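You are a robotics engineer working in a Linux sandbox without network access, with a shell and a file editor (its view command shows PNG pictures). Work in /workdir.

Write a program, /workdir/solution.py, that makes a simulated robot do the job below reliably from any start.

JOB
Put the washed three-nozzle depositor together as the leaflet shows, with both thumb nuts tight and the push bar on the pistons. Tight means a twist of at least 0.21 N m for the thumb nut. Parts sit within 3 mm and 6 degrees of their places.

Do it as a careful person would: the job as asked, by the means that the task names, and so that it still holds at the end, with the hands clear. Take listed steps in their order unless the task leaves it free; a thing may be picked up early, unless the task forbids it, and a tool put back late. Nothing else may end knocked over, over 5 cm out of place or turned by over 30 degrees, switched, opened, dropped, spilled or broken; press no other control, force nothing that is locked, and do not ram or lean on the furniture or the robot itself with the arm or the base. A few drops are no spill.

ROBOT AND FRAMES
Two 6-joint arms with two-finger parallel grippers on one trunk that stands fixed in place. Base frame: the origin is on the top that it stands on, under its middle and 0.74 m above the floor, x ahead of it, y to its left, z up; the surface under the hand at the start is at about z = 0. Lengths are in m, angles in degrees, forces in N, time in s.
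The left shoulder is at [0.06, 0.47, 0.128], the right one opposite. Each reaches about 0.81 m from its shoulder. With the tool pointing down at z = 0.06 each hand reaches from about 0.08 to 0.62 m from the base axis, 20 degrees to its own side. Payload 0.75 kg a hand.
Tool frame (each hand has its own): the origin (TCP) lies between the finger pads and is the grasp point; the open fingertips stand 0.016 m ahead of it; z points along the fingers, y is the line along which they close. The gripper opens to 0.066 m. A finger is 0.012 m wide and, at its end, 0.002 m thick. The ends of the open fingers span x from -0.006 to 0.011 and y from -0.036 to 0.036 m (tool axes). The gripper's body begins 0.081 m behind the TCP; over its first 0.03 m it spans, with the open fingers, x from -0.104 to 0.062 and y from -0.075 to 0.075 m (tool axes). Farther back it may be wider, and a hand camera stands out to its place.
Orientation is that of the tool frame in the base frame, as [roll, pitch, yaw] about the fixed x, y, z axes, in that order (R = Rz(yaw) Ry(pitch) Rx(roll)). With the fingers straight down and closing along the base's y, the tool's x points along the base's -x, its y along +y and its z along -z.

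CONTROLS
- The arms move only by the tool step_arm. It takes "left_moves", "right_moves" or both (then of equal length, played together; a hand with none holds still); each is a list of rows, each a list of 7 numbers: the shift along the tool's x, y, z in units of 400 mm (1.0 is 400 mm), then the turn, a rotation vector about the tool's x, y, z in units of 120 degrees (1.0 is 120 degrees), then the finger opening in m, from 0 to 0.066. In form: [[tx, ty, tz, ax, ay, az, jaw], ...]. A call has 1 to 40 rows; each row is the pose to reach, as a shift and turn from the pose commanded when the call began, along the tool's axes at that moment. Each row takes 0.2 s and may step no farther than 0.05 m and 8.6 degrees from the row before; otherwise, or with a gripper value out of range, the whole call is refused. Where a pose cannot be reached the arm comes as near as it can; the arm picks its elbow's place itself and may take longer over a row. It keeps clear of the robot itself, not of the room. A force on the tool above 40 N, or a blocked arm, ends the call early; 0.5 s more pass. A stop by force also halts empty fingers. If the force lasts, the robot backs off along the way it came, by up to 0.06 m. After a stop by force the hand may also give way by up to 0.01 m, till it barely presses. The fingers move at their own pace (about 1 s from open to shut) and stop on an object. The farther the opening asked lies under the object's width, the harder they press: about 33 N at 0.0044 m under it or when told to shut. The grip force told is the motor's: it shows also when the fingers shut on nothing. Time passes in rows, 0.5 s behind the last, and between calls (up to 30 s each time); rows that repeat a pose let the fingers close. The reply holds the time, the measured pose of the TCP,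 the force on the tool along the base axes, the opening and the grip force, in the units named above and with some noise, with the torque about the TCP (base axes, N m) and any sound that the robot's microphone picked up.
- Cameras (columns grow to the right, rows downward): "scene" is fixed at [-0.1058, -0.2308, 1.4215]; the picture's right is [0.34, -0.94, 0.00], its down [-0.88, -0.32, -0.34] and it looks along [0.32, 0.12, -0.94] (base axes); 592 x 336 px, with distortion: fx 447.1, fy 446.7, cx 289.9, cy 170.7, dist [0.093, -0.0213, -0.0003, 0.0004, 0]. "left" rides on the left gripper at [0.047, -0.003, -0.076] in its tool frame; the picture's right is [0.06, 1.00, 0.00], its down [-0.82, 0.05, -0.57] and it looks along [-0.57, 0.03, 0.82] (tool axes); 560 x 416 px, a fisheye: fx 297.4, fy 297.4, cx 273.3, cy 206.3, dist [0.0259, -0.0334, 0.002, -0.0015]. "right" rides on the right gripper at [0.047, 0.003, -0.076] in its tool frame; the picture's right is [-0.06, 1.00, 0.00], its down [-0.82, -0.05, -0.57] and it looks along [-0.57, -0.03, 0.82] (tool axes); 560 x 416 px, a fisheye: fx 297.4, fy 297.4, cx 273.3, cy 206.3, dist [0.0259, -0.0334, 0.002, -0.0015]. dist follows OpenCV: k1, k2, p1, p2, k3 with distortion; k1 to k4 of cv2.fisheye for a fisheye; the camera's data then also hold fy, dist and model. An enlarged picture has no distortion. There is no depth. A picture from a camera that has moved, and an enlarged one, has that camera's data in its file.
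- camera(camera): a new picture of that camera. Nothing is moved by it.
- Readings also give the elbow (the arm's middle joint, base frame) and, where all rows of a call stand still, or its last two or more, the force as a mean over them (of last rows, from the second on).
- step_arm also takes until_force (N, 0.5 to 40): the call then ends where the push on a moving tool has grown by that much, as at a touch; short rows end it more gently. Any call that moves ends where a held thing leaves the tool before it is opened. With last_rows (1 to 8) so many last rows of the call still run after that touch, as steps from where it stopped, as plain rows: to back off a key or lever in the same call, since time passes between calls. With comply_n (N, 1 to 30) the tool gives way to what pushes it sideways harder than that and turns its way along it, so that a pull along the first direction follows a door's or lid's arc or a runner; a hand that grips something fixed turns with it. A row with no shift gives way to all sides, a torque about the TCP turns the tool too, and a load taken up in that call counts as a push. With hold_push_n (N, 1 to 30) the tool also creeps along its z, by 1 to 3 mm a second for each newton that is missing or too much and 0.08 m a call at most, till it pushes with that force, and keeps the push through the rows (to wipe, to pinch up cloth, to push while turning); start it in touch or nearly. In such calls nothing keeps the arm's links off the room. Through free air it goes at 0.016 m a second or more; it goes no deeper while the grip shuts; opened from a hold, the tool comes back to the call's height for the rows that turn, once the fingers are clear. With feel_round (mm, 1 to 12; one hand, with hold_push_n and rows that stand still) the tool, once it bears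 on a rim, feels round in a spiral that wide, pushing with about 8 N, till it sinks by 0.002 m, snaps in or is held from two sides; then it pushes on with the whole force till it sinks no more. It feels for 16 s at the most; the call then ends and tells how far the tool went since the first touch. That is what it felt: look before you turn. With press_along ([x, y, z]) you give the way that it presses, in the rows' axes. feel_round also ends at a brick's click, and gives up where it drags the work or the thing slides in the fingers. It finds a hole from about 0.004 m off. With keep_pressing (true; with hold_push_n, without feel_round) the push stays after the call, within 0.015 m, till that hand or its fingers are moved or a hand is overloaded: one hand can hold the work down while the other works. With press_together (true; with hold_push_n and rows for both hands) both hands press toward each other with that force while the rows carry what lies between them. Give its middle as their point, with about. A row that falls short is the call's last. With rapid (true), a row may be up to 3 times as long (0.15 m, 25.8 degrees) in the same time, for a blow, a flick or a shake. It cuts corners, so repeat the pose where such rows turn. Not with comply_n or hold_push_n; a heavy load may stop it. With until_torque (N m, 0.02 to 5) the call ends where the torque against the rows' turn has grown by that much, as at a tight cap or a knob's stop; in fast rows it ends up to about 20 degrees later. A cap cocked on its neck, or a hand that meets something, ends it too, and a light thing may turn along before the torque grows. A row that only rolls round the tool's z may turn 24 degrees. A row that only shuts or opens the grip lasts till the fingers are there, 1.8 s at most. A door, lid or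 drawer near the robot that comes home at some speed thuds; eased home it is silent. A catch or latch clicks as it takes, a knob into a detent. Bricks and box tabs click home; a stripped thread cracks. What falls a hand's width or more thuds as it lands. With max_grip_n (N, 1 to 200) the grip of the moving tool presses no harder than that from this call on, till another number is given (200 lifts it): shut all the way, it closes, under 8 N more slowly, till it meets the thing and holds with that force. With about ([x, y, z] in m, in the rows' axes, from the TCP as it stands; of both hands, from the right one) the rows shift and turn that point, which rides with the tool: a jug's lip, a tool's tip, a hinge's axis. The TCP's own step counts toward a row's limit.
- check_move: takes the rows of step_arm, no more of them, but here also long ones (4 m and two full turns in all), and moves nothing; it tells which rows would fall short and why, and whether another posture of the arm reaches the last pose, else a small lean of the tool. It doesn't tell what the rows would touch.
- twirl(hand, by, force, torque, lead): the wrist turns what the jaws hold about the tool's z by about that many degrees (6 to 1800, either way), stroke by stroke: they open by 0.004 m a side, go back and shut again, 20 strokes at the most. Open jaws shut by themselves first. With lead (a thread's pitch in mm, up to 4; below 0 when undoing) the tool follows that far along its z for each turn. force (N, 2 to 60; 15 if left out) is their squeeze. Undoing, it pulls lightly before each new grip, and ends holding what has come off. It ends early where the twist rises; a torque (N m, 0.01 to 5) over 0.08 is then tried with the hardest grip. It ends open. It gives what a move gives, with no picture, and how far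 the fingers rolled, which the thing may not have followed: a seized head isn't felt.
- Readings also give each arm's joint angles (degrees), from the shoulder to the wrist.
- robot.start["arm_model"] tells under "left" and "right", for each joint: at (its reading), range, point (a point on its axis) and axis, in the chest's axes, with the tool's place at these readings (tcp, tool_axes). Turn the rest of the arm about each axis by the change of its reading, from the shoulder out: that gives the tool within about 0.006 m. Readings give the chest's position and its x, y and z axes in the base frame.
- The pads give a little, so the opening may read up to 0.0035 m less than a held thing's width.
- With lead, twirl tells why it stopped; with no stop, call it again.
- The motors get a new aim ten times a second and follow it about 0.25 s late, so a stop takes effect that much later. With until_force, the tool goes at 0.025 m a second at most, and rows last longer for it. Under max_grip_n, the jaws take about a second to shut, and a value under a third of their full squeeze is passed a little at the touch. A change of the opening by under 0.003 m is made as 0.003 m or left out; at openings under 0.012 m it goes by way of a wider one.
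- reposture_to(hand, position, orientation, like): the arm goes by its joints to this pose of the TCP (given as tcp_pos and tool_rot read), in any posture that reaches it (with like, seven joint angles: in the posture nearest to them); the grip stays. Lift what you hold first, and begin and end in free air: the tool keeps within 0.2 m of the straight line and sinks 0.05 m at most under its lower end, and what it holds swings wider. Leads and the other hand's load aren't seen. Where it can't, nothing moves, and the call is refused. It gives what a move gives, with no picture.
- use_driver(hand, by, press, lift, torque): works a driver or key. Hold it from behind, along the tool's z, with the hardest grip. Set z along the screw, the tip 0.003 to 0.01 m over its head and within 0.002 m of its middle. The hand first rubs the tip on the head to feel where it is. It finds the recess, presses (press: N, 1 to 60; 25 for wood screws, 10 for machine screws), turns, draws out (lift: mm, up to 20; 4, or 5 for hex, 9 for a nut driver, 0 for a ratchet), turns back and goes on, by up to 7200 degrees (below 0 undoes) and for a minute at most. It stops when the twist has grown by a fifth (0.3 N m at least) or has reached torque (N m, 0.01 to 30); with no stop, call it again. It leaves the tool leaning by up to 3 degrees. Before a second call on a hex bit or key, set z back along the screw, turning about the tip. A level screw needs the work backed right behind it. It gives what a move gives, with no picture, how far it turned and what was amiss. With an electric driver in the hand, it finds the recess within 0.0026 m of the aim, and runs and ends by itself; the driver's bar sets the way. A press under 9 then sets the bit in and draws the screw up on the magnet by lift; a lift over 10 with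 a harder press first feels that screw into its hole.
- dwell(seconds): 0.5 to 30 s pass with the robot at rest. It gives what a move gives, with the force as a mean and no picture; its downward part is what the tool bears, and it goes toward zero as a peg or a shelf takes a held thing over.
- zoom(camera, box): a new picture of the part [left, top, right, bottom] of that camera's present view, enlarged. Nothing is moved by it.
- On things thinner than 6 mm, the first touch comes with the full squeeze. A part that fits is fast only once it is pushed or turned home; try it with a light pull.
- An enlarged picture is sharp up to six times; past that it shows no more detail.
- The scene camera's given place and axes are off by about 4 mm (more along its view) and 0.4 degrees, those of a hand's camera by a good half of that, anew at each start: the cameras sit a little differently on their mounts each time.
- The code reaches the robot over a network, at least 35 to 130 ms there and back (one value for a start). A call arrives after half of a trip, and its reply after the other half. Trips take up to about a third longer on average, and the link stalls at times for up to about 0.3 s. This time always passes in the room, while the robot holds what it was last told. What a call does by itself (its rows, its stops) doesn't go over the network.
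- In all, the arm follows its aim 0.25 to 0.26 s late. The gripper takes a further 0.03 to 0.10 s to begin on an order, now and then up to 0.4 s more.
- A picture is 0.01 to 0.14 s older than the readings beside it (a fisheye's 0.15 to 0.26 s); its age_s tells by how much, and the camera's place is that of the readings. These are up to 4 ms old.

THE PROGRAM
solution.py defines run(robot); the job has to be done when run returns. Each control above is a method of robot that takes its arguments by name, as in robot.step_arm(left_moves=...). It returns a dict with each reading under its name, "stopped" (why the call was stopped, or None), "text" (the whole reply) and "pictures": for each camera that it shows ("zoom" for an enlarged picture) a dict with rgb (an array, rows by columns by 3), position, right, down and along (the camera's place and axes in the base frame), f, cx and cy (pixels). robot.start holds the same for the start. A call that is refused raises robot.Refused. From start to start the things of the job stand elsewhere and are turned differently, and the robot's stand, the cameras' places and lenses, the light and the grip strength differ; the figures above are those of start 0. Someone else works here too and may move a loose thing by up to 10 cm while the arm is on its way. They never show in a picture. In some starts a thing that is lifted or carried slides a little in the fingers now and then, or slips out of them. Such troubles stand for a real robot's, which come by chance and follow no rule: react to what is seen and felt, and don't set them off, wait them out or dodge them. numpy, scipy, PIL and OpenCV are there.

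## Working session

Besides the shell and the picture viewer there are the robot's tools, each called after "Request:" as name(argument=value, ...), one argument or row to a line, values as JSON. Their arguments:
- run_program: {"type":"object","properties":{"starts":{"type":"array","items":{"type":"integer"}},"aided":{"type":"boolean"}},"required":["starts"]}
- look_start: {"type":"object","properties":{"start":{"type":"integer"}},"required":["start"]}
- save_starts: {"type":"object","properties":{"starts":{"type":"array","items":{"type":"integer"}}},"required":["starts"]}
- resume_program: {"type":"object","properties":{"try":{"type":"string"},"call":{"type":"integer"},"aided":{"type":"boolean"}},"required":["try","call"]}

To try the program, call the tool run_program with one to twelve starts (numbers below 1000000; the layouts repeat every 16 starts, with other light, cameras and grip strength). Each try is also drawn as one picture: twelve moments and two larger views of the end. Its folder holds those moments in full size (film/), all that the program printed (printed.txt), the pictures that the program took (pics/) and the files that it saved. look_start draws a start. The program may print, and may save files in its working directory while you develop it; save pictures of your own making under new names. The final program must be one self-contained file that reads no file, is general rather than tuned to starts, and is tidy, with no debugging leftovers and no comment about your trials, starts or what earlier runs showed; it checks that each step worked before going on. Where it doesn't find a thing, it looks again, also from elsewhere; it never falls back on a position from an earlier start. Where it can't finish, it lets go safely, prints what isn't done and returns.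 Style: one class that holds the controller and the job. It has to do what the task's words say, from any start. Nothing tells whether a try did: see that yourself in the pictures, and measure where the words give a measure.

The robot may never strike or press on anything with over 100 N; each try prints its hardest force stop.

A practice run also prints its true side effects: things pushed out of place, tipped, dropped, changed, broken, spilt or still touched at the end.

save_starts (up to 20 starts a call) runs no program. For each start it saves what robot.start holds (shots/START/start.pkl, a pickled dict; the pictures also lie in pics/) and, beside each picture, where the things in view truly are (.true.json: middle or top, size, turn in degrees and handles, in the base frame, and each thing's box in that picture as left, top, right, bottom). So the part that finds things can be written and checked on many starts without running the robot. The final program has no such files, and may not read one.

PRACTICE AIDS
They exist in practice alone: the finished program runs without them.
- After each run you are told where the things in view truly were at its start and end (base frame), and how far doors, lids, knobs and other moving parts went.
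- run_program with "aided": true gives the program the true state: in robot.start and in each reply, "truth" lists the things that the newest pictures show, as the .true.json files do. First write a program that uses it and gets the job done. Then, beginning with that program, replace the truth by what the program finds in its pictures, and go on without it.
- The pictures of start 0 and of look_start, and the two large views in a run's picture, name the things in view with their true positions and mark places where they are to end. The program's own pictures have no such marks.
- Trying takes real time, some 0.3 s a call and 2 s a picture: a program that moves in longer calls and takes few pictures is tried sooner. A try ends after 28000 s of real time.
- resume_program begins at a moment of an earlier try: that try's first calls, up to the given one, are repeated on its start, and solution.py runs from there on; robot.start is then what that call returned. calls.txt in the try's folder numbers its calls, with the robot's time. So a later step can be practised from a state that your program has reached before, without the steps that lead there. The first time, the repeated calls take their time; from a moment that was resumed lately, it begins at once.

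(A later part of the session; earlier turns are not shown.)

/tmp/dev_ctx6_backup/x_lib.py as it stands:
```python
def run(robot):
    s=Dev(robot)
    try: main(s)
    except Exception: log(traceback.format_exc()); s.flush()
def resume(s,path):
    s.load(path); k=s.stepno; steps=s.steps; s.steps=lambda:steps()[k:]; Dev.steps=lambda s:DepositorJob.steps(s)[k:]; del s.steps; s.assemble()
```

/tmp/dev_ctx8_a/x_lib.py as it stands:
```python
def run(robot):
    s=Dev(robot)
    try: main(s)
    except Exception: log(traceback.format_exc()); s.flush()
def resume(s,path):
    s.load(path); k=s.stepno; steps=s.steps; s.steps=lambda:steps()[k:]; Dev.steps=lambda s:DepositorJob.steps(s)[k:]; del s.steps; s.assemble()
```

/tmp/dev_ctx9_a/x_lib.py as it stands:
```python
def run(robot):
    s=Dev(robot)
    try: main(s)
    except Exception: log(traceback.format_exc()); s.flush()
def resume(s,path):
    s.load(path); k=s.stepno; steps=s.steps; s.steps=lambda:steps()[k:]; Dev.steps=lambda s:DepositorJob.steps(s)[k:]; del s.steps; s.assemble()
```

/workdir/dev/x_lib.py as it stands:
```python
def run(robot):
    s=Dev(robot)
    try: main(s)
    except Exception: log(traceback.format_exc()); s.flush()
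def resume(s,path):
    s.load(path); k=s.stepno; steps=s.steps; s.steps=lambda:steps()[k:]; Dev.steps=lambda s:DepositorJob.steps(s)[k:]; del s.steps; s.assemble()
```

Request:
run_program(
  starts=[50,51,52,53,54,55,56,57],
  aided=true,
)

```text
start 50: the program ran to its end; ended at 1059 s after 628 calls; force stops 0; side effects: dep nut is still touched; picture: runs/037_start50/film.png
truly, at the start (base frame, m): depositor frame middle [0.253, 0.025, 0.086], turned -76.0 degrees; depositor nozzle middle [0.328, 0.362, 0.04], turned -90.0 degrees; depositor barrel middle [0.502, 0.367, 0.019], turned -91.0 degrees; depositor piston middle [0.439, -0.135, 0.074], turned -77.0 degrees; depositor nozzle middle [0.328, 0.3, 0.04], turned -90.0 degrees; depositor barrel middle [0.442, 0.292, 0.048], turned 24.0 degrees; depositor piston middle [0.383, -0.466, 0.011], turned -8.0 degrees; depositor nozzle middle [0.328, 0.238, 0.04], turned -90.0 degrees; depositor barrel middle [0.268, 0.202, 0.048], turned 59.0 degrees; depositor piston middle [0.439, -0.363, 0.074], turned -164.0 degrees; clamp plate middle [0.268, -0.25, 0.024], turned -90.0 degrees; push bar middle [0.344, -0.25, 0.027], turned -90.0 degrees; thumb nut middle [0.219, 0.334, 0.01], turned 109.0 degrees; thumb nut middle [0.449, 0.217, 0.017], turned -92.0 degrees; piston drainer middle [0.34, -0.25, 0.01], turned -90.0 degrees; depositor leaflet middle [0.611, 0.051, 0.133], turned -89.0 degrees
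truly, at the end (base frame, m): depositor frame middle [0.253, 0.025, 0.086], turned -76.0 degrees; depositor nozzle middle [0.253, 0.025, 0.054], turned -74.0 degrees; depositor barrel middle [0.253, 0.024, 0.102], turned 44.0 degrees; depositor piston middle [0.44, -0.137, 0.074], turned -77.0 degrees; depositor nozzle middle [0.239, 0.08, 0.054], turned -166.0 degrees; depositor barrel middle [0.267, -0.03, 0.102], turned 127.0 degrees; depositor piston middle [0.383, -0.466, 0.011], turned -8.0 degrees; depositor nozzle middle [0.267, -0.03, 0.054], turned -1.0 degrees; depositor barrel middle [0.239, 0.079, 0.102], turned -168.0 degrees; depositor piston middle [0.439, -0.364, 0.074], turned -164.0 degrees; clamp plate middle [0.253, 0.026, 0.146], turned -76.0 degrees; push bar middle [0.344, -0.25, 0.027], turned -90.0 degrees; thumb nut middle [0.042, 0.335, 0.009], turned 60.0 degrees; thumb nut middle [-0.007, 0.062, 0.009], turned -9.0 degrees; piston drainer middle [0.34, -0.25, 0.01], turned -90.0 degrees; barrel drainer middle [0.339, 0.302, 0.024], turned -90.0 degrees
Setback: the barrel slipped in the hand.
Setback: the barrel slipped in the hand.
Setback: the barrel slipped in the hand.
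Setback: the barrel slipped in the hand.
Setback: the thumb nut slipped in the hand.
Setback: the thumb nut slipped in the hand.
Setback: the thumb nut slipped in the hand.
Setback: the left arm was stopped on its way: out of reach.
Setback: the left arm was stopped on its way: out of reach.
Setback: the left arm was stopped on its way: out of reach.
Setback: the left arm was stopped on its way: out of reach.
Setback: the left arm was stopped on its way: out of reach.
Setback: the left arm was stopped on its way: out of reach.
Setback: the left arm was stopped on its way: out of reach.
Setback: a hand is still shut.
Setback: the left arm was stopped on its way: out of reach.
Setback: the left arm was stopped on its way: out of reach.
Setback: the left arm was stopped on its way: out of reach.
Setback: the left arm was stopped on its way: out of reach.
Setback: the left arm was stopped on its way: out of reach.
Setback: the left arm was stopped on its way: out of reach.
Setback: the left arm was stopped on its way: out of reach.
Setback: the left arm was stopped on its way: out of reach.
Setback: the left arm was stopped on its way: out of reach.
Not done: the thumb nuts, running down the first nut, running down the second nut, snugging the second nut, tightening the first nut, tightening the second nut, the pistons, the push bar.

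start 51: the program ran to its end; ended at 1498 s after 813 calls; force stops 0; side effects: none; picture: runs/037_start51/film.png
truly, at the start (base frame, m): depositor frame middle [0.319, 0.038, 0.086], turned -63.0 degrees; depositor nozzle middle [0.328, 0.362, 0.04], turned -90.0 degrees; depositor barrel middle [0.408, 0.367, 0.048], turned -90.0 degrees; depositor piston middle [0.351, -0.454, 0.011], turned 179.0 degrees; depositor nozzle middle [0.328, 0.3, 0.04], turned -90.0 degrees; depositor barrel middle [0.439, 0.274, 0.048], turned -61.0 degrees; depositor piston middle [0.443, -0.236, 0.074], turned 156.0 degrees; depositor nozzle middle [0.328, 0.239, 0.04], turned -90.0 degrees; depositor barrel middle [0.236, 0.279, 0.048], turned 15.0 degrees; depositor piston middle [0.421, -0.359, 0.074], turned 165.0 degrees; clamp plate middle [0.268, -0.25, 0.024], turned -89.0 degrees; push bar middle [0.344, -0.249, 0.027], turned -89.0 degrees; thumb nut middle [0.262, 0.34, 0.017], turned -90.0 degrees; thumb nut middle [0.246, 0.41, 0.01], turned -30.0 degrees; piston drainer middle [0.34, -0.249, 0.01], turned -89.0 degrees; depositor leaflet middle [0.602, 0.032, 0.133], turned -97.0 degrees
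truly, at the end (base frame, m): depositor frame middle [0.205, 0.029, 0.086], turned -61.0 degrees; depositor nozzle middle [0.308, 0.081, 0.022], turned 150.0 degrees; depositor barrel middle [0.407, 0.368, 0.048], turned -90.0 degrees; depositor piston middle [0.351, -0.454, 0.011], turned 179.0 degrees; depositor nozzle middle [0.232, -0.019, 0.054], turned -120.0 degrees; depositor barrel middle [0.438, 0.274, 0.048], turned -61.0 degrees; depositor piston middle [0.443, -0.236, 0.074], turned 156.0 degrees; depositor nozzle middle [0.205, 0.029, 0.054], turned -135.0 degrees; depositor barrel middle [0.235, 0.279, 0.048], turned 15.0 degrees; depositor piston middle [0.421, -0.359, 0.074], turned 165.0 degrees; clamp plate middle [0.268, -0.25, 0.024], turned -89.0 degrees; push bar middle [0.344, -0.249, 0.027], turned -89.0 degrees; thumb nut middle [0.261, 0.34, 0.017], turned -90.0 degrees; thumb nut middle [0.246, 0.41, 0.01], turned -30.0 degrees; barrel drainer middle [0.339, 0.3, 0.024], turned -90.0 degrees; piston drainer middle [0.34, -0.249, 0.01], turned -89.0 degrees
Setback: the nozzle slipped in the hand.
Setback: the nozzle slipped in the hand.
Setback: a nozzle is missing.
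Setback: a nozzle is missing.
Setback: a nozzle is missing.
Setback: a nozzle is out of reach.
Setback: a nozzle is missing.
Setback: a nozzle is missing.
Setback: a nozzle is missing.
Setback: a nozzle is missing.
Not done: the nozzles, the barrels, the clamp plate, the thumb nuts, running down the first nut, running down the second nut, snugging the second nut, tightening the first nut, tightening the second nut, the pistons, the push bar.

start 52: the program ran to its end; ended at 2044 s after 1133 calls; force stops 0; side effects: none; picture: runs/037_start52/film.png
truly, at the start (base frame, m): depositor frame middle [0.287, -0.005, 0.086], turned 174.0 degrees; depositor nozzle middle [0.328, 0.362, 0.04], turned -90.0 degrees; depositor barrel middle [0.385, 0.395, 0.048], turned -107.0 degrees; depositor piston middle [0.462, -0.131, 0.066], turned 41.0 degrees; depositor nozzle middle [0.328, 0.3, 0.04], turned -90.0 degrees; depositor barrel middle [0.508, 0.304, 0.019], turned -93.0 degrees; depositor piston middle [0.462, -0.213, 0.066], turned 44.0 degrees; depositor nozzle middle [0.328, 0.238, 0.04], turned -90.0 degrees; depositor barrel middle [0.441, 0.227, 0.048], turned -62.0 degrees; depositor piston middle [0.373, -0.369, 0.074], turned -64.0 degrees; clamp plate middle [0.259, -0.243, 0.024], turned -92.0 degrees; push bar middle [0.335, -0.246, 0.027], turned -92.0 degrees; thumb nut middle [0.232, 0.348, 0.017], turned -33.0 degrees; thumb nut middle [0.249, 0.408, 0.012], turned 165.0 degrees; piston drainer middle [0.331, -0.245, 0.01], turned -92.0 degrees; barrel drainer middle [0.34, 0.3, 0.024], turned -90.0 degrees
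truly, at the end (base frame, m): depositor frame middle [0.286, 0.036, 0.086], turned -159.0 degrees; depositor nozzle middle [0.285, 0.036, 0.054], turned -102.0 degrees; depositor barrel middle [0.233, 0.015, 0.102], turned -105.0 degrees; depositor piston middle [0.462, -0.131, 0.066], turned 41.0 degrees; depositor nozzle middle [0.233, 0.015, 0.054], turned -114.0 degrees; depositor barrel middle [0.285, 0.036, 0.102], turned -30.0 degrees; depositor piston middle [0.462, -0.213, 0.066], turned 44.0 degrees; depositor nozzle middle [0.338, 0.055, 0.054], turned 115.0 degrees; depositor barrel middle [0.338, 0.055, 0.102], turned 68.0 degrees; depositor piston middle [0.373, -0.369, 0.074], turned -64.0 degrees; clamp plate middle [0.286, 0.035, 0.146], turned 21.0 degrees; push bar middle [0.335, -0.246, 0.027], turned -92.0 degrees; thumb nut middle [0.208, 0.024, 0.011], turned -13.0 degrees; thumb nut middle [0.19, -0.001, 0.166], turned -93.0 degrees; barrel drainer middle [0.336, 0.301, 0.024], turned -91.0 degrees; piston drainer middle [0.331, -0.245, 0.01], turned -92.0 degrees
Setback: the nozzle slipped in the hand.
Setback: the barrel slipped in the hand.
Setback: the barrel slipped in the hand.
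Setback: the barrel slipped in the hand.
Setback: the thumb nut slipped in the hand.
Setback: a thumb nut is out of reach.
Setback: a thumb nut is out of reach.
Setback: a thumb nut is out of reach.
Setback: a thumb nut is missing.
Setback: a thumb nut is missing.
Setback: a thumb nut is missing.
Setback: a thumb nut is missing.
Setback: a thumb nut is missing.
Setback: a thumb nut is missing.
Not done: the thumb nuts, running down the first nut, running down the second nut, snugging the second nut, tightening the first nut, tightening the second nut, the pistons, the push bar.

start 53: the program ran to its end; ended at 1337 s after 666 calls; force stops 0; side effects: none; picture: runs/037_start53/film.png
truly, at the start (base frame, m): depositor frame middle [0.277, 0.025, 0.086], turned 157.0 degrees; depositor nozzle middle [0.278, 0.362, 0.04], turned -90.0 degrees; depositor barrel middle [0.448, 0.384, 0.019], turned -89.0 degrees; depositor piston middle [0.358, -0.135, 0.074], turned 170.0 degrees; depositor nozzle middle [0.278, 0.3, 0.04], turned -90.0 degrees; depositor barrel middle [0.2, 0.451, 0.02], turned 176.0 degrees; depositor piston middle [0.418, -0.346, 0.066], turned -32.0 degrees; depositor nozzle middle [0.278, 0.239, 0.04], turned -90.0 degrees; depositor barrel middle [0.395, 0.144, 0.02], turned 10.0 degrees; depositor piston middle [0.357, -0.367, 0.074], turned 156.0 degrees; clamp plate middle [0.218, -0.25, 0.024], turned -90.0 degrees; push bar middle [0.294, -0.25, 0.027], turned -90.0 degrees; thumb nut middle [0.23, 0.318, 0.017], turned 88.0 degrees; thumb nut middle [0.256, 0.19, 0.01], turned -56.0 degrees; piston drainer middle [0.29, -0.25, 0.01], turned -90.0 degrees; depositor leaflet middle [0.564, 0.053, 0.133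], turned -93.0 degrees
truly, at the end (base frame, m): depositor frame middle [0.195, 0.022, 0.086], turned 117.0 degrees; depositor nozzle middle [0.294, 0.25, 0.02], turned 137.0 degrees; depositor barrel middle [0.448, 0.384, 0.019], turned -89.0 degrees; depositor piston middle [0.358, -0.135, 0.074], turned 170.0 degrees; depositor nozzle middle [0.22, -0.027, 0.054], turned 116.0 degrees; depositor barrel middle [0.2, 0.451, 0.02], turned 176.0 degrees; depositor piston middle [0.418, -0.346, 0.066], turned -32.0 degrees; depositor nozzle middle [0.18, 0.031, 0.074], turned -52.0 degrees; depositor barrel middle [0.395, 0.144, 0.02], turned 10.0 degrees; depositor piston middle [0.357, -0.367, 0.074], turned 156.0 degrees; clamp plate middle [0.218, -0.25, 0.024], turned -90.0 degrees; push bar middle [0.294, -0.25, 0.027], turned -90.0 degrees; thumb nut middle [0.228, 0.319, 0.017], turned 89.0 degrees; thumb nut middle [0.256, 0.191, 0.01], turned -55.0 degrees; barrel drainer middle [0.288, 0.301, 0.024], turned -90.0 degrees; piston drainer middle [0.29, -0.25, 0.01], turned -90.0 degrees
Setback: the nozzle slipped in the hand.
Setback: the nozzle slipped in the hand.
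Setback: the nozzle slipped in the hand.
Setback: a nozzle is out of reach.
Setback: a nozzle is out of reach.
Setback: a nozzle is out of reach.
Setback: a nozzle is out of reach.
Setback: the left arm was stopped on its way: stopped in row 9 (left hand): the arm was blocked; the commanded pose is now the measured one.
Setback: a nozzle is out of reach.
Setback: the left arm was stopped on its way: stopped in row 9 (left hand): the arm was blocked (upper arm on something outside); the commanded pose is now the measured one.
Not done: the nozzles, the barrels, the clamp plate, the thumb nuts, running down the first nut, running down the second nut, snugging the second nut, tightening the first nut, tightening the second nut, the pistons, the push bar.

start 54: the program ran to its end; ended at 1726 s after 1208 calls; force stops 0; side effects: none; picture: runs/037_start54/film.png
truly, at the start (base frame, m): depositor frame middle [0.282, 0.024, 0.086], turned -29.0 degrees; depositor nozzle middle [0.328, 0.362, 0.04], turned -90.0 degrees; depositor barrel middle [0.408, 0.367, 0.048], turned -90.0 degrees; depositor piston middle [0.548, -0.205, 0.011], turned -84.0 degrees; depositor nozzle middle [0.328, 0.3, 0.04], turned -90.0 degrees; depositor barrel middle [0.249, 0.395, 0.048], turned -99.0 degrees; depositor piston middle [0.368, -0.371, 0.074], turned 92.0 degrees; depositor nozzle middle [0.328, 0.239, 0.04], turned -90.0 degrees; depositor barrel middle [0.496, 0.236, 0.04], turned 20.0 degrees; depositor piston middle [0.431, -0.353, 0.074], turned -178.0 degrees; clamp plate middle [0.265, -0.25, 0.024], turned -92.0 degrees; push bar middle [0.34, -0.253, 0.027], turned -92.0 degrees; thumb nut middle [0.232, 0.337, 0.017], turned 93.0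 degrees; thumb nut middle [0.221, 0.269, 0.01], turned 32.0 degrees; piston drainer middle [0.336, -0.253, 0.01], turned -92.0 degrees; depositor leaflet middle [0.604, 0.032, 0.133], turned -92.0 degrees
truly, at the end (base frame, m): 
Setback: the barrel slipped in the hand.
Setback: the clamp plate slipped in the hand.
Setback: the clamp plate slipped in the hand.
Setback: the clamp plate slipped in the hand.
Setback: the clamp plate slipped in the hand.
Setback: the clamp plate slipped in the hand.
Setback: the frame doesn't show where it was.
Setback: the clamp plate doesn't show in its place.
Setback: a clamp plate is missing.
Setback: the push bar is no longer where it was.
The depositor is put together.

start 55: the program ran to its end; ended at 2480 s after 1384 calls; force stops 0; side effects: none; picture: runs/037_start55/film.png
truly, at the start (base frame, m): depositor frame middle [0.233, 0.014, 0.086], turned 6.0 degrees; depositor nozzle middle [0.328, 0.362, 0.04], turned -90.0 degrees; depositor barrel middle [0.265, 0.452, 0.019], turned 1.0 degrees; depositor piston middle [0.352, -0.375, 0.074], turned -16.0 degrees; depositor nozzle middle [0.328, 0.3, 0.04], turned -90.0 degrees; depositor barrel middle [0.408, 0.3, 0.048], turned -90.0 degrees; depositor piston middle [0.406, -0.15, 0.074], turned -91.0 degrees; depositor nozzle middle [0.328, 0.239, 0.04], turned -90.0 degrees; depositor barrel middle [0.497, 0.23, 0.02], turned 90.0 degrees; depositor piston middle [0.434, -0.316, 0.074], turned 179.0 degrees; clamp plate middle [0.267, -0.255, 0.024], turned -93.0 degrees; push bar middle [0.343, -0.259, 0.027], turned -93.0 degrees; thumb nut middle [0.445, 0.382, 0.017], turned -60.0 degrees; thumb nut middle [0.333, 0.191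, 0.01], turned -42.0 degrees; piston drainer middle [0.339, -0.259, 0.01], turned -93.0 degrees; depositor leaflet middle [0.602, -0.009, 0.133], turned -90.0 degrees
truly, at the end (base frame, m): depositor frame middle [0.242, 0.011, 0.086], turned 28.0 degrees; depositor nozzle middle [0.291, 0.037, 0.054], turned 51.0 degrees; depositor barrel middle [0.29, 0.036, 0.102], turned -47.0 degrees; depositor piston middle [0.352, -0.375, 0.074], turned -16.0 degrees; depositor nozzle middle [0.241, 0.01, 0.054], turned -134.0 degrees; depositor barrel middle [0.192, -0.017, 0.102], turned 123.0 degrees; depositor piston middle [0.406, -0.15, 0.074], turned -91.0 degrees; depositor nozzle middle [0.192, -0.016, 0.054], turned 1.0 degrees; depositor barrel middle [0.241, 0.01, 0.102], turned 132.0 degrees; depositor piston middle [0.434, -0.316, 0.074], turned 179.0 degrees; clamp plate middle [0.241, 0.01, 0.146], turned 28.0 degrees; push bar middle [0.343, -0.259, 0.027], turned -93.0 degrees; thumb nut middle [0.151, -0.037, 0.166], turned -9.0 degrees; thumb nut middle [0.331, 0.054, 0.175], turned -118.0 degrees; barrel drainer middle [0.335, 0.302, 0.024], turned -91.0 degrees; piston drainer middle [0.339, -0.259, 0.01], turned -93.0 degrees
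Setback: the nozzle slipped in the hand.
Setback: the nozzle slipped in the hand.
Setback: the nozzle slipped in the hand.
Setback: the nozzle slipped in the hand.
Setback: the nozzle is no longer where it was.
Setback: the nozzle slipped in the hand.
Setback: the nozzle slipped in the hand.
Setback: the nozzle slipped in the hand.
Setback: a nozzle is out of reach.
Setback: a thumb nut is out of reach.
Setback: the thumb nut doesn't show in its place.
Setback: a thumb nut is missing.
Setback: a thumb nut is missing.
Setback: a thumb nut is missing.
Setback: a thumb nut is missing.
Setback: a thumb nut is missing.
Setback: a thumb nut is missing.
Setback: a thumb nut is missing.
Setback: a thumb nut is missing.
Not done: the thumb nuts, running down the first nut, running down the second nut, snugging the second nut, tightening the first nut, tightening the second nut, the pistons, the push bar.

start 56: the program ran to its end; ended at 1595 s after 1067 calls; force stops 0; side effects: none; picture: runs/037_start56/film.png
truly, at the start (base frame, m): depositor frame middle [0.339, 0.053, 0.086], turned -158.0 degrees; depositor nozzle middle [0.327, 0.347, 0.04], turned -89.0 degrees; depositor barrel middle [0.478, 0.451, 0.02], turned -173.0 degrees; depositor piston middle [0.34, -0.13, 0.074], turned -131.0 degrees; depositor nozzle middle [0.328, 0.285, 0.04], turned -89.0 degrees; depositor barrel middle [0.408, 0.287, 0.048], turned -89.0 degrees; depositor piston middle [0.412, -0.25, 0.074], turned -90.0 degrees; depositor nozzle middle [0.33, 0.224, 0.04], turned -89.0 degrees; depositor barrel middle [0.482, 0.234, 0.043], turned -96.0 degrees; depositor piston middle [0.446, -0.371, 0.074], turned -72.0 degrees; clamp plate middle [0.268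, -0.25, 0.024], turned -90.0 degrees; push bar middle [0.344, -0.25, 0.027], turned -90.0 degrees; thumb nut middle [0.255, 0.393, 0.012], turned -161.0 degrees; thumb nut middle [0.272, 0.307, 0.017], turned -175.0 degrees; piston drainer middle [0.34, -0.25, 0.01], turned -90.0 degrees; depositor leaflet middle [0.587, 0.095, 0.133], turned -91.0 degrees
truly, at the end (base frame, m): depositor frame middle [0.298, 0.057, 0.086], turned -152.0 degrees; depositor nozzle middle [0.249, 0.03, 0.054], turned -59.0 degrees; depositor barrel middle [0.347, 0.083, 0.102], turned 79.0 degrees; depositor piston middle [0.347, 0.083, 0.142], turned -120.0 degrees; depositor nozzle middle [0.347, 0.083, 0.054], turned -11.0 degrees; depositor barrel middle [0.249, 0.029, 0.102], turned -52.0 degrees; depositor piston middle [0.249, 0.03, 0.142], turned -50.0 degrees; depositor nozzle middle [0.299, 0.056, 0.054], turned -95.0 degrees; depositor barrel middle [0.299, 0.056, 0.102], turned 163.0 degrees; depositor piston middle [0.299, 0.056, 0.142], turned -24.0 degrees; clamp plate middle [0.298, 0.057, 0.146], turned 28.0 degrees; push bar middle [0.298, 0.057, 0.197], turned 29.0 degrees; thumb nut middle [0.387, 0.105, 0.158], turned 32.0 degrees; thumb nut middle [0.208, 0.008, 0.158], turned 130.0 degrees; barrel drainer middle [0.338, 0.287, 0.024], turned -89.0 degrees; piston drainer middle [0.34, -0.25, 0.01], turned -90.0 degrees
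Setback: the nozzle slipped in the hand.
Setback: the nozzle slipped in the hand.
Setback: the nozzle slipped in the hand.
Setback: the nozzle slipped in the hand.
Setback: the left arm was stopped on its way: out of reach.
Setback: the nozzle slipped in the hand.
Setback: the nozzle slipped in the hand.
Setback: the barrel slipped in the hand.
The depositor is put together.

start 57: the program ran to its end; ended at 1890 s after 1088 calls; force stops 0; side effects: none; picture: runs/037_start57/film.png
truly, at the start (base frame, m): depositor frame middle [0.235, 0.048, 0.086], turned 164.0 degrees; depositor nozzle middle [0.319, 0.373, 0.04], turned -92.0 degrees; depositor barrel middle [0.168, 0.346, 0.02], turned -95.0 degrees; depositor piston middle [0.536, -0.326, 0.011], turned 92.0 degrees; depositor nozzle middle [0.317, 0.311, 0.04], turned -92.0 degrees; depositor barrel middle [0.249, 0.41, 0.048], turned 100.0 degrees; depositor piston middle [0.408, -0.452, 0.011], turned -16.0 degrees; depositor nozzle middle [0.315, 0.25, 0.04], turned -92.0 degrees; depositor barrel middle [0.489, 0.223, 0.037], turned -153.0 degrees; depositor piston middle [0.411, -0.312, 0.074], turned -87.0 degrees; clamp plate middle [0.263, -0.248, 0.024], turned -87.0 degrees; push bar middle [0.339, -0.243, 0.027], turned -87.0 degrees; thumb nut middle [0.447, 0.29, 0.012], turned 105.0 degrees; thumb nut middle [0.227, 0.19, 0.009], turned 24.0 degrees; piston drainer middle [0.335, -0.243, 0.01], turned -87.0 degrees; barrel drainer middle [0.329, 0.311, 0.024], turned -92.0 degrees
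truly, at the end (base frame, m): depositor frame middle [0.253, 0.029, 0.086], turned -159.0 degrees; depositor nozzle middle [0.306, 0.049, 0.054], turned -14.0 degrees; depositor barrel middle [0.306, 0.048, 0.102], turned -164.0 degrees; depositor piston middle [0.536, -0.326, 0.011], turned 92.0 degrees; depositor nozzle middle [0.253, 0.029, 0.054], turned -155.0 degrees; depositor barrel middle [0.202, 0.009, 0.102], turned -28.0 degrees; depositor piston middle [0.408, -0.452, 0.011], turned -16.0 degrees; depositor nozzle middle [0.202, 0.009, 0.054], turned -68.0 degrees; depositor barrel middle [0.253, 0.029, 0.102], turned 82.0 degrees; depositor piston middle [0.411, -0.312, 0.074], turned -87.0 degrees; clamp plate middle [0.253, 0.028, 0.146], turned 21.0 degrees; push bar middle [0.339, -0.243, 0.027], turned -87.0 degrees; thumb nut middle [0.158, -0.008, 0.166], turned -65.0 degrees; thumb nut middle [0.056, 0.15, 0.014], turned 165.0 degrees; barrel drainer middle [0.328, 0.312, 0.024], turned -92.0 degrees; piston drainer middle [0.335, -0.243, 0.01], turned -87.0 degrees
Setback: the nozzle slipped in the hand.
Setback: the nozzle slipped in the hand.
Setback: the thumb nut slipped in the hand.
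Setback: the thumb nut won't go into its place.
Setback: the thumb nut slipped in the hand.
Setback: a thumb nut is missing.
Setback: a thumb nut is missing.
Setback: the left arm was stopped on its way: out of reach.
Setback: the left arm was stopped on its way: out of reach.
Setback: a thumb nut is missing.
Setback: the left arm was stopped on its way: out of reach.
Setback: the left arm was stopped on its way: stopped in row 10 (left hand): the arm was blocked; the commanded pose is now the measured one.
Not done: the thumb nuts, running down the first nut, running down the second nut, snugging the second nut, tightening the first nut, tightening the second nut, the pistons, the push bar.
```

```bash
cd /workdir && wc -l dev/*.py && cat build.sh
```

```text
ctx8: study has merit tiers, per-arm fit groups; run 031 = first whole job with vision survey
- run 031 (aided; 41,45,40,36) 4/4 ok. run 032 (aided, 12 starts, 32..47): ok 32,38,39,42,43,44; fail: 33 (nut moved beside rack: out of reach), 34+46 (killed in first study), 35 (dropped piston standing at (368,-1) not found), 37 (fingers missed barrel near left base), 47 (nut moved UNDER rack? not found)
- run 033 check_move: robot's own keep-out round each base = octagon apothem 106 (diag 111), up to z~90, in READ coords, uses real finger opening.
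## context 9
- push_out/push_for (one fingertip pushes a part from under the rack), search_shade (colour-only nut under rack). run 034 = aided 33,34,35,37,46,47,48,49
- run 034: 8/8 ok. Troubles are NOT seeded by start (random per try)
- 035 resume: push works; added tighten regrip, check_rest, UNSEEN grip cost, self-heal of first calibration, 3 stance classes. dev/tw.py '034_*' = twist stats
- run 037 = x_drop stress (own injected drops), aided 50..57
   201 dev/a_geom.py
   143 dev/b_parts.py
    46 dev/base.py
   205 dev/c_vision.py
    26 dev/cal1.py
    10 dev/cal10.py
    15 dev/cal11.py
    22 dev/cal12.py
    18 dev/cal13.py
    25 dev/cal2.py
    18 dev/cal3.py
    13 dev/cal4.py
    20 dev/cal5.py
    15 dev/cal6.py
    33 dev/cal7.py
    32 dev/cal8.py
    11 dev/cal9.py
    32 dev/cal_fit.py
   129 dev/cal_shapes.py
    16 dev/calib.py
   116 dev/d_arm.py
    39 dev/det.py
    18 dev/det2.py
    17 dev/e1.py
    33 dev/e2.py
    37 dev/e3.py
    15 dev/e4.py
    19 dev/e5.py
    26 dev/e6.py
   227 dev/e_find.py
    76 dev/f_grips.py
    20 dev/fing.py
    38 dev/fing2.py
    36 dev/fr_test.py
   350 dev/g_core.py
   323 dev/h_moves.py
   136 dev/i_find.py
    11 dev/ins.py
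   300 dev/j_job.py
     4 dev/k_run.py
    34 dev/kin.py
    49 dev/lib.py
    45 dev/off.py
    12 dev/offd.py
    24 dev/plan_check.py
    12 dev/rec.py
    17 dev/sheet.py
     5 dev/stat.py
     6 dev/sub.py
     7 dev/t1.py
     8 dev/tw.py
    11 dev/v.py
    10 dev/vv.py
    27 dev/x_1.py
    11 dev/x_10.py
    21 dev/x_11.py
    51 dev/x_2.py
    40 dev/x_3.py
    15 dev/x_4.py
    14 dev/x_5.py
    34 dev/x_6.py
    24 dev/x_7.py
    18 dev/x_8.py
    27 dev/x_9.py
     1 dev/x_all.py
    17 dev/x_drop.py
     6 dev/x_lib.py
    12 dev/x_r.py
     4 dev/x_survey.py
   114 dev/z_dev.py
  3547 total
#!/bin/bash
# build.sh [experiment]: with an argument adds the dev wrapper and dev/x_<name>.py
cd /workdir/dev
cat a_geom.py b_parts.py c_vision.py d_arm.py e_find.py f_grips.py g_core.py h_moves.py i_find.py j_job.py > ../solution.py 2>/dev/null
if [ -n "$1" ]; then cat z_dev.py x_lib.py x_$1.py >> ../solution.py; else cat k_run.py >> ../solution.py; fi
python3 -m py_compile ../solution.py
```

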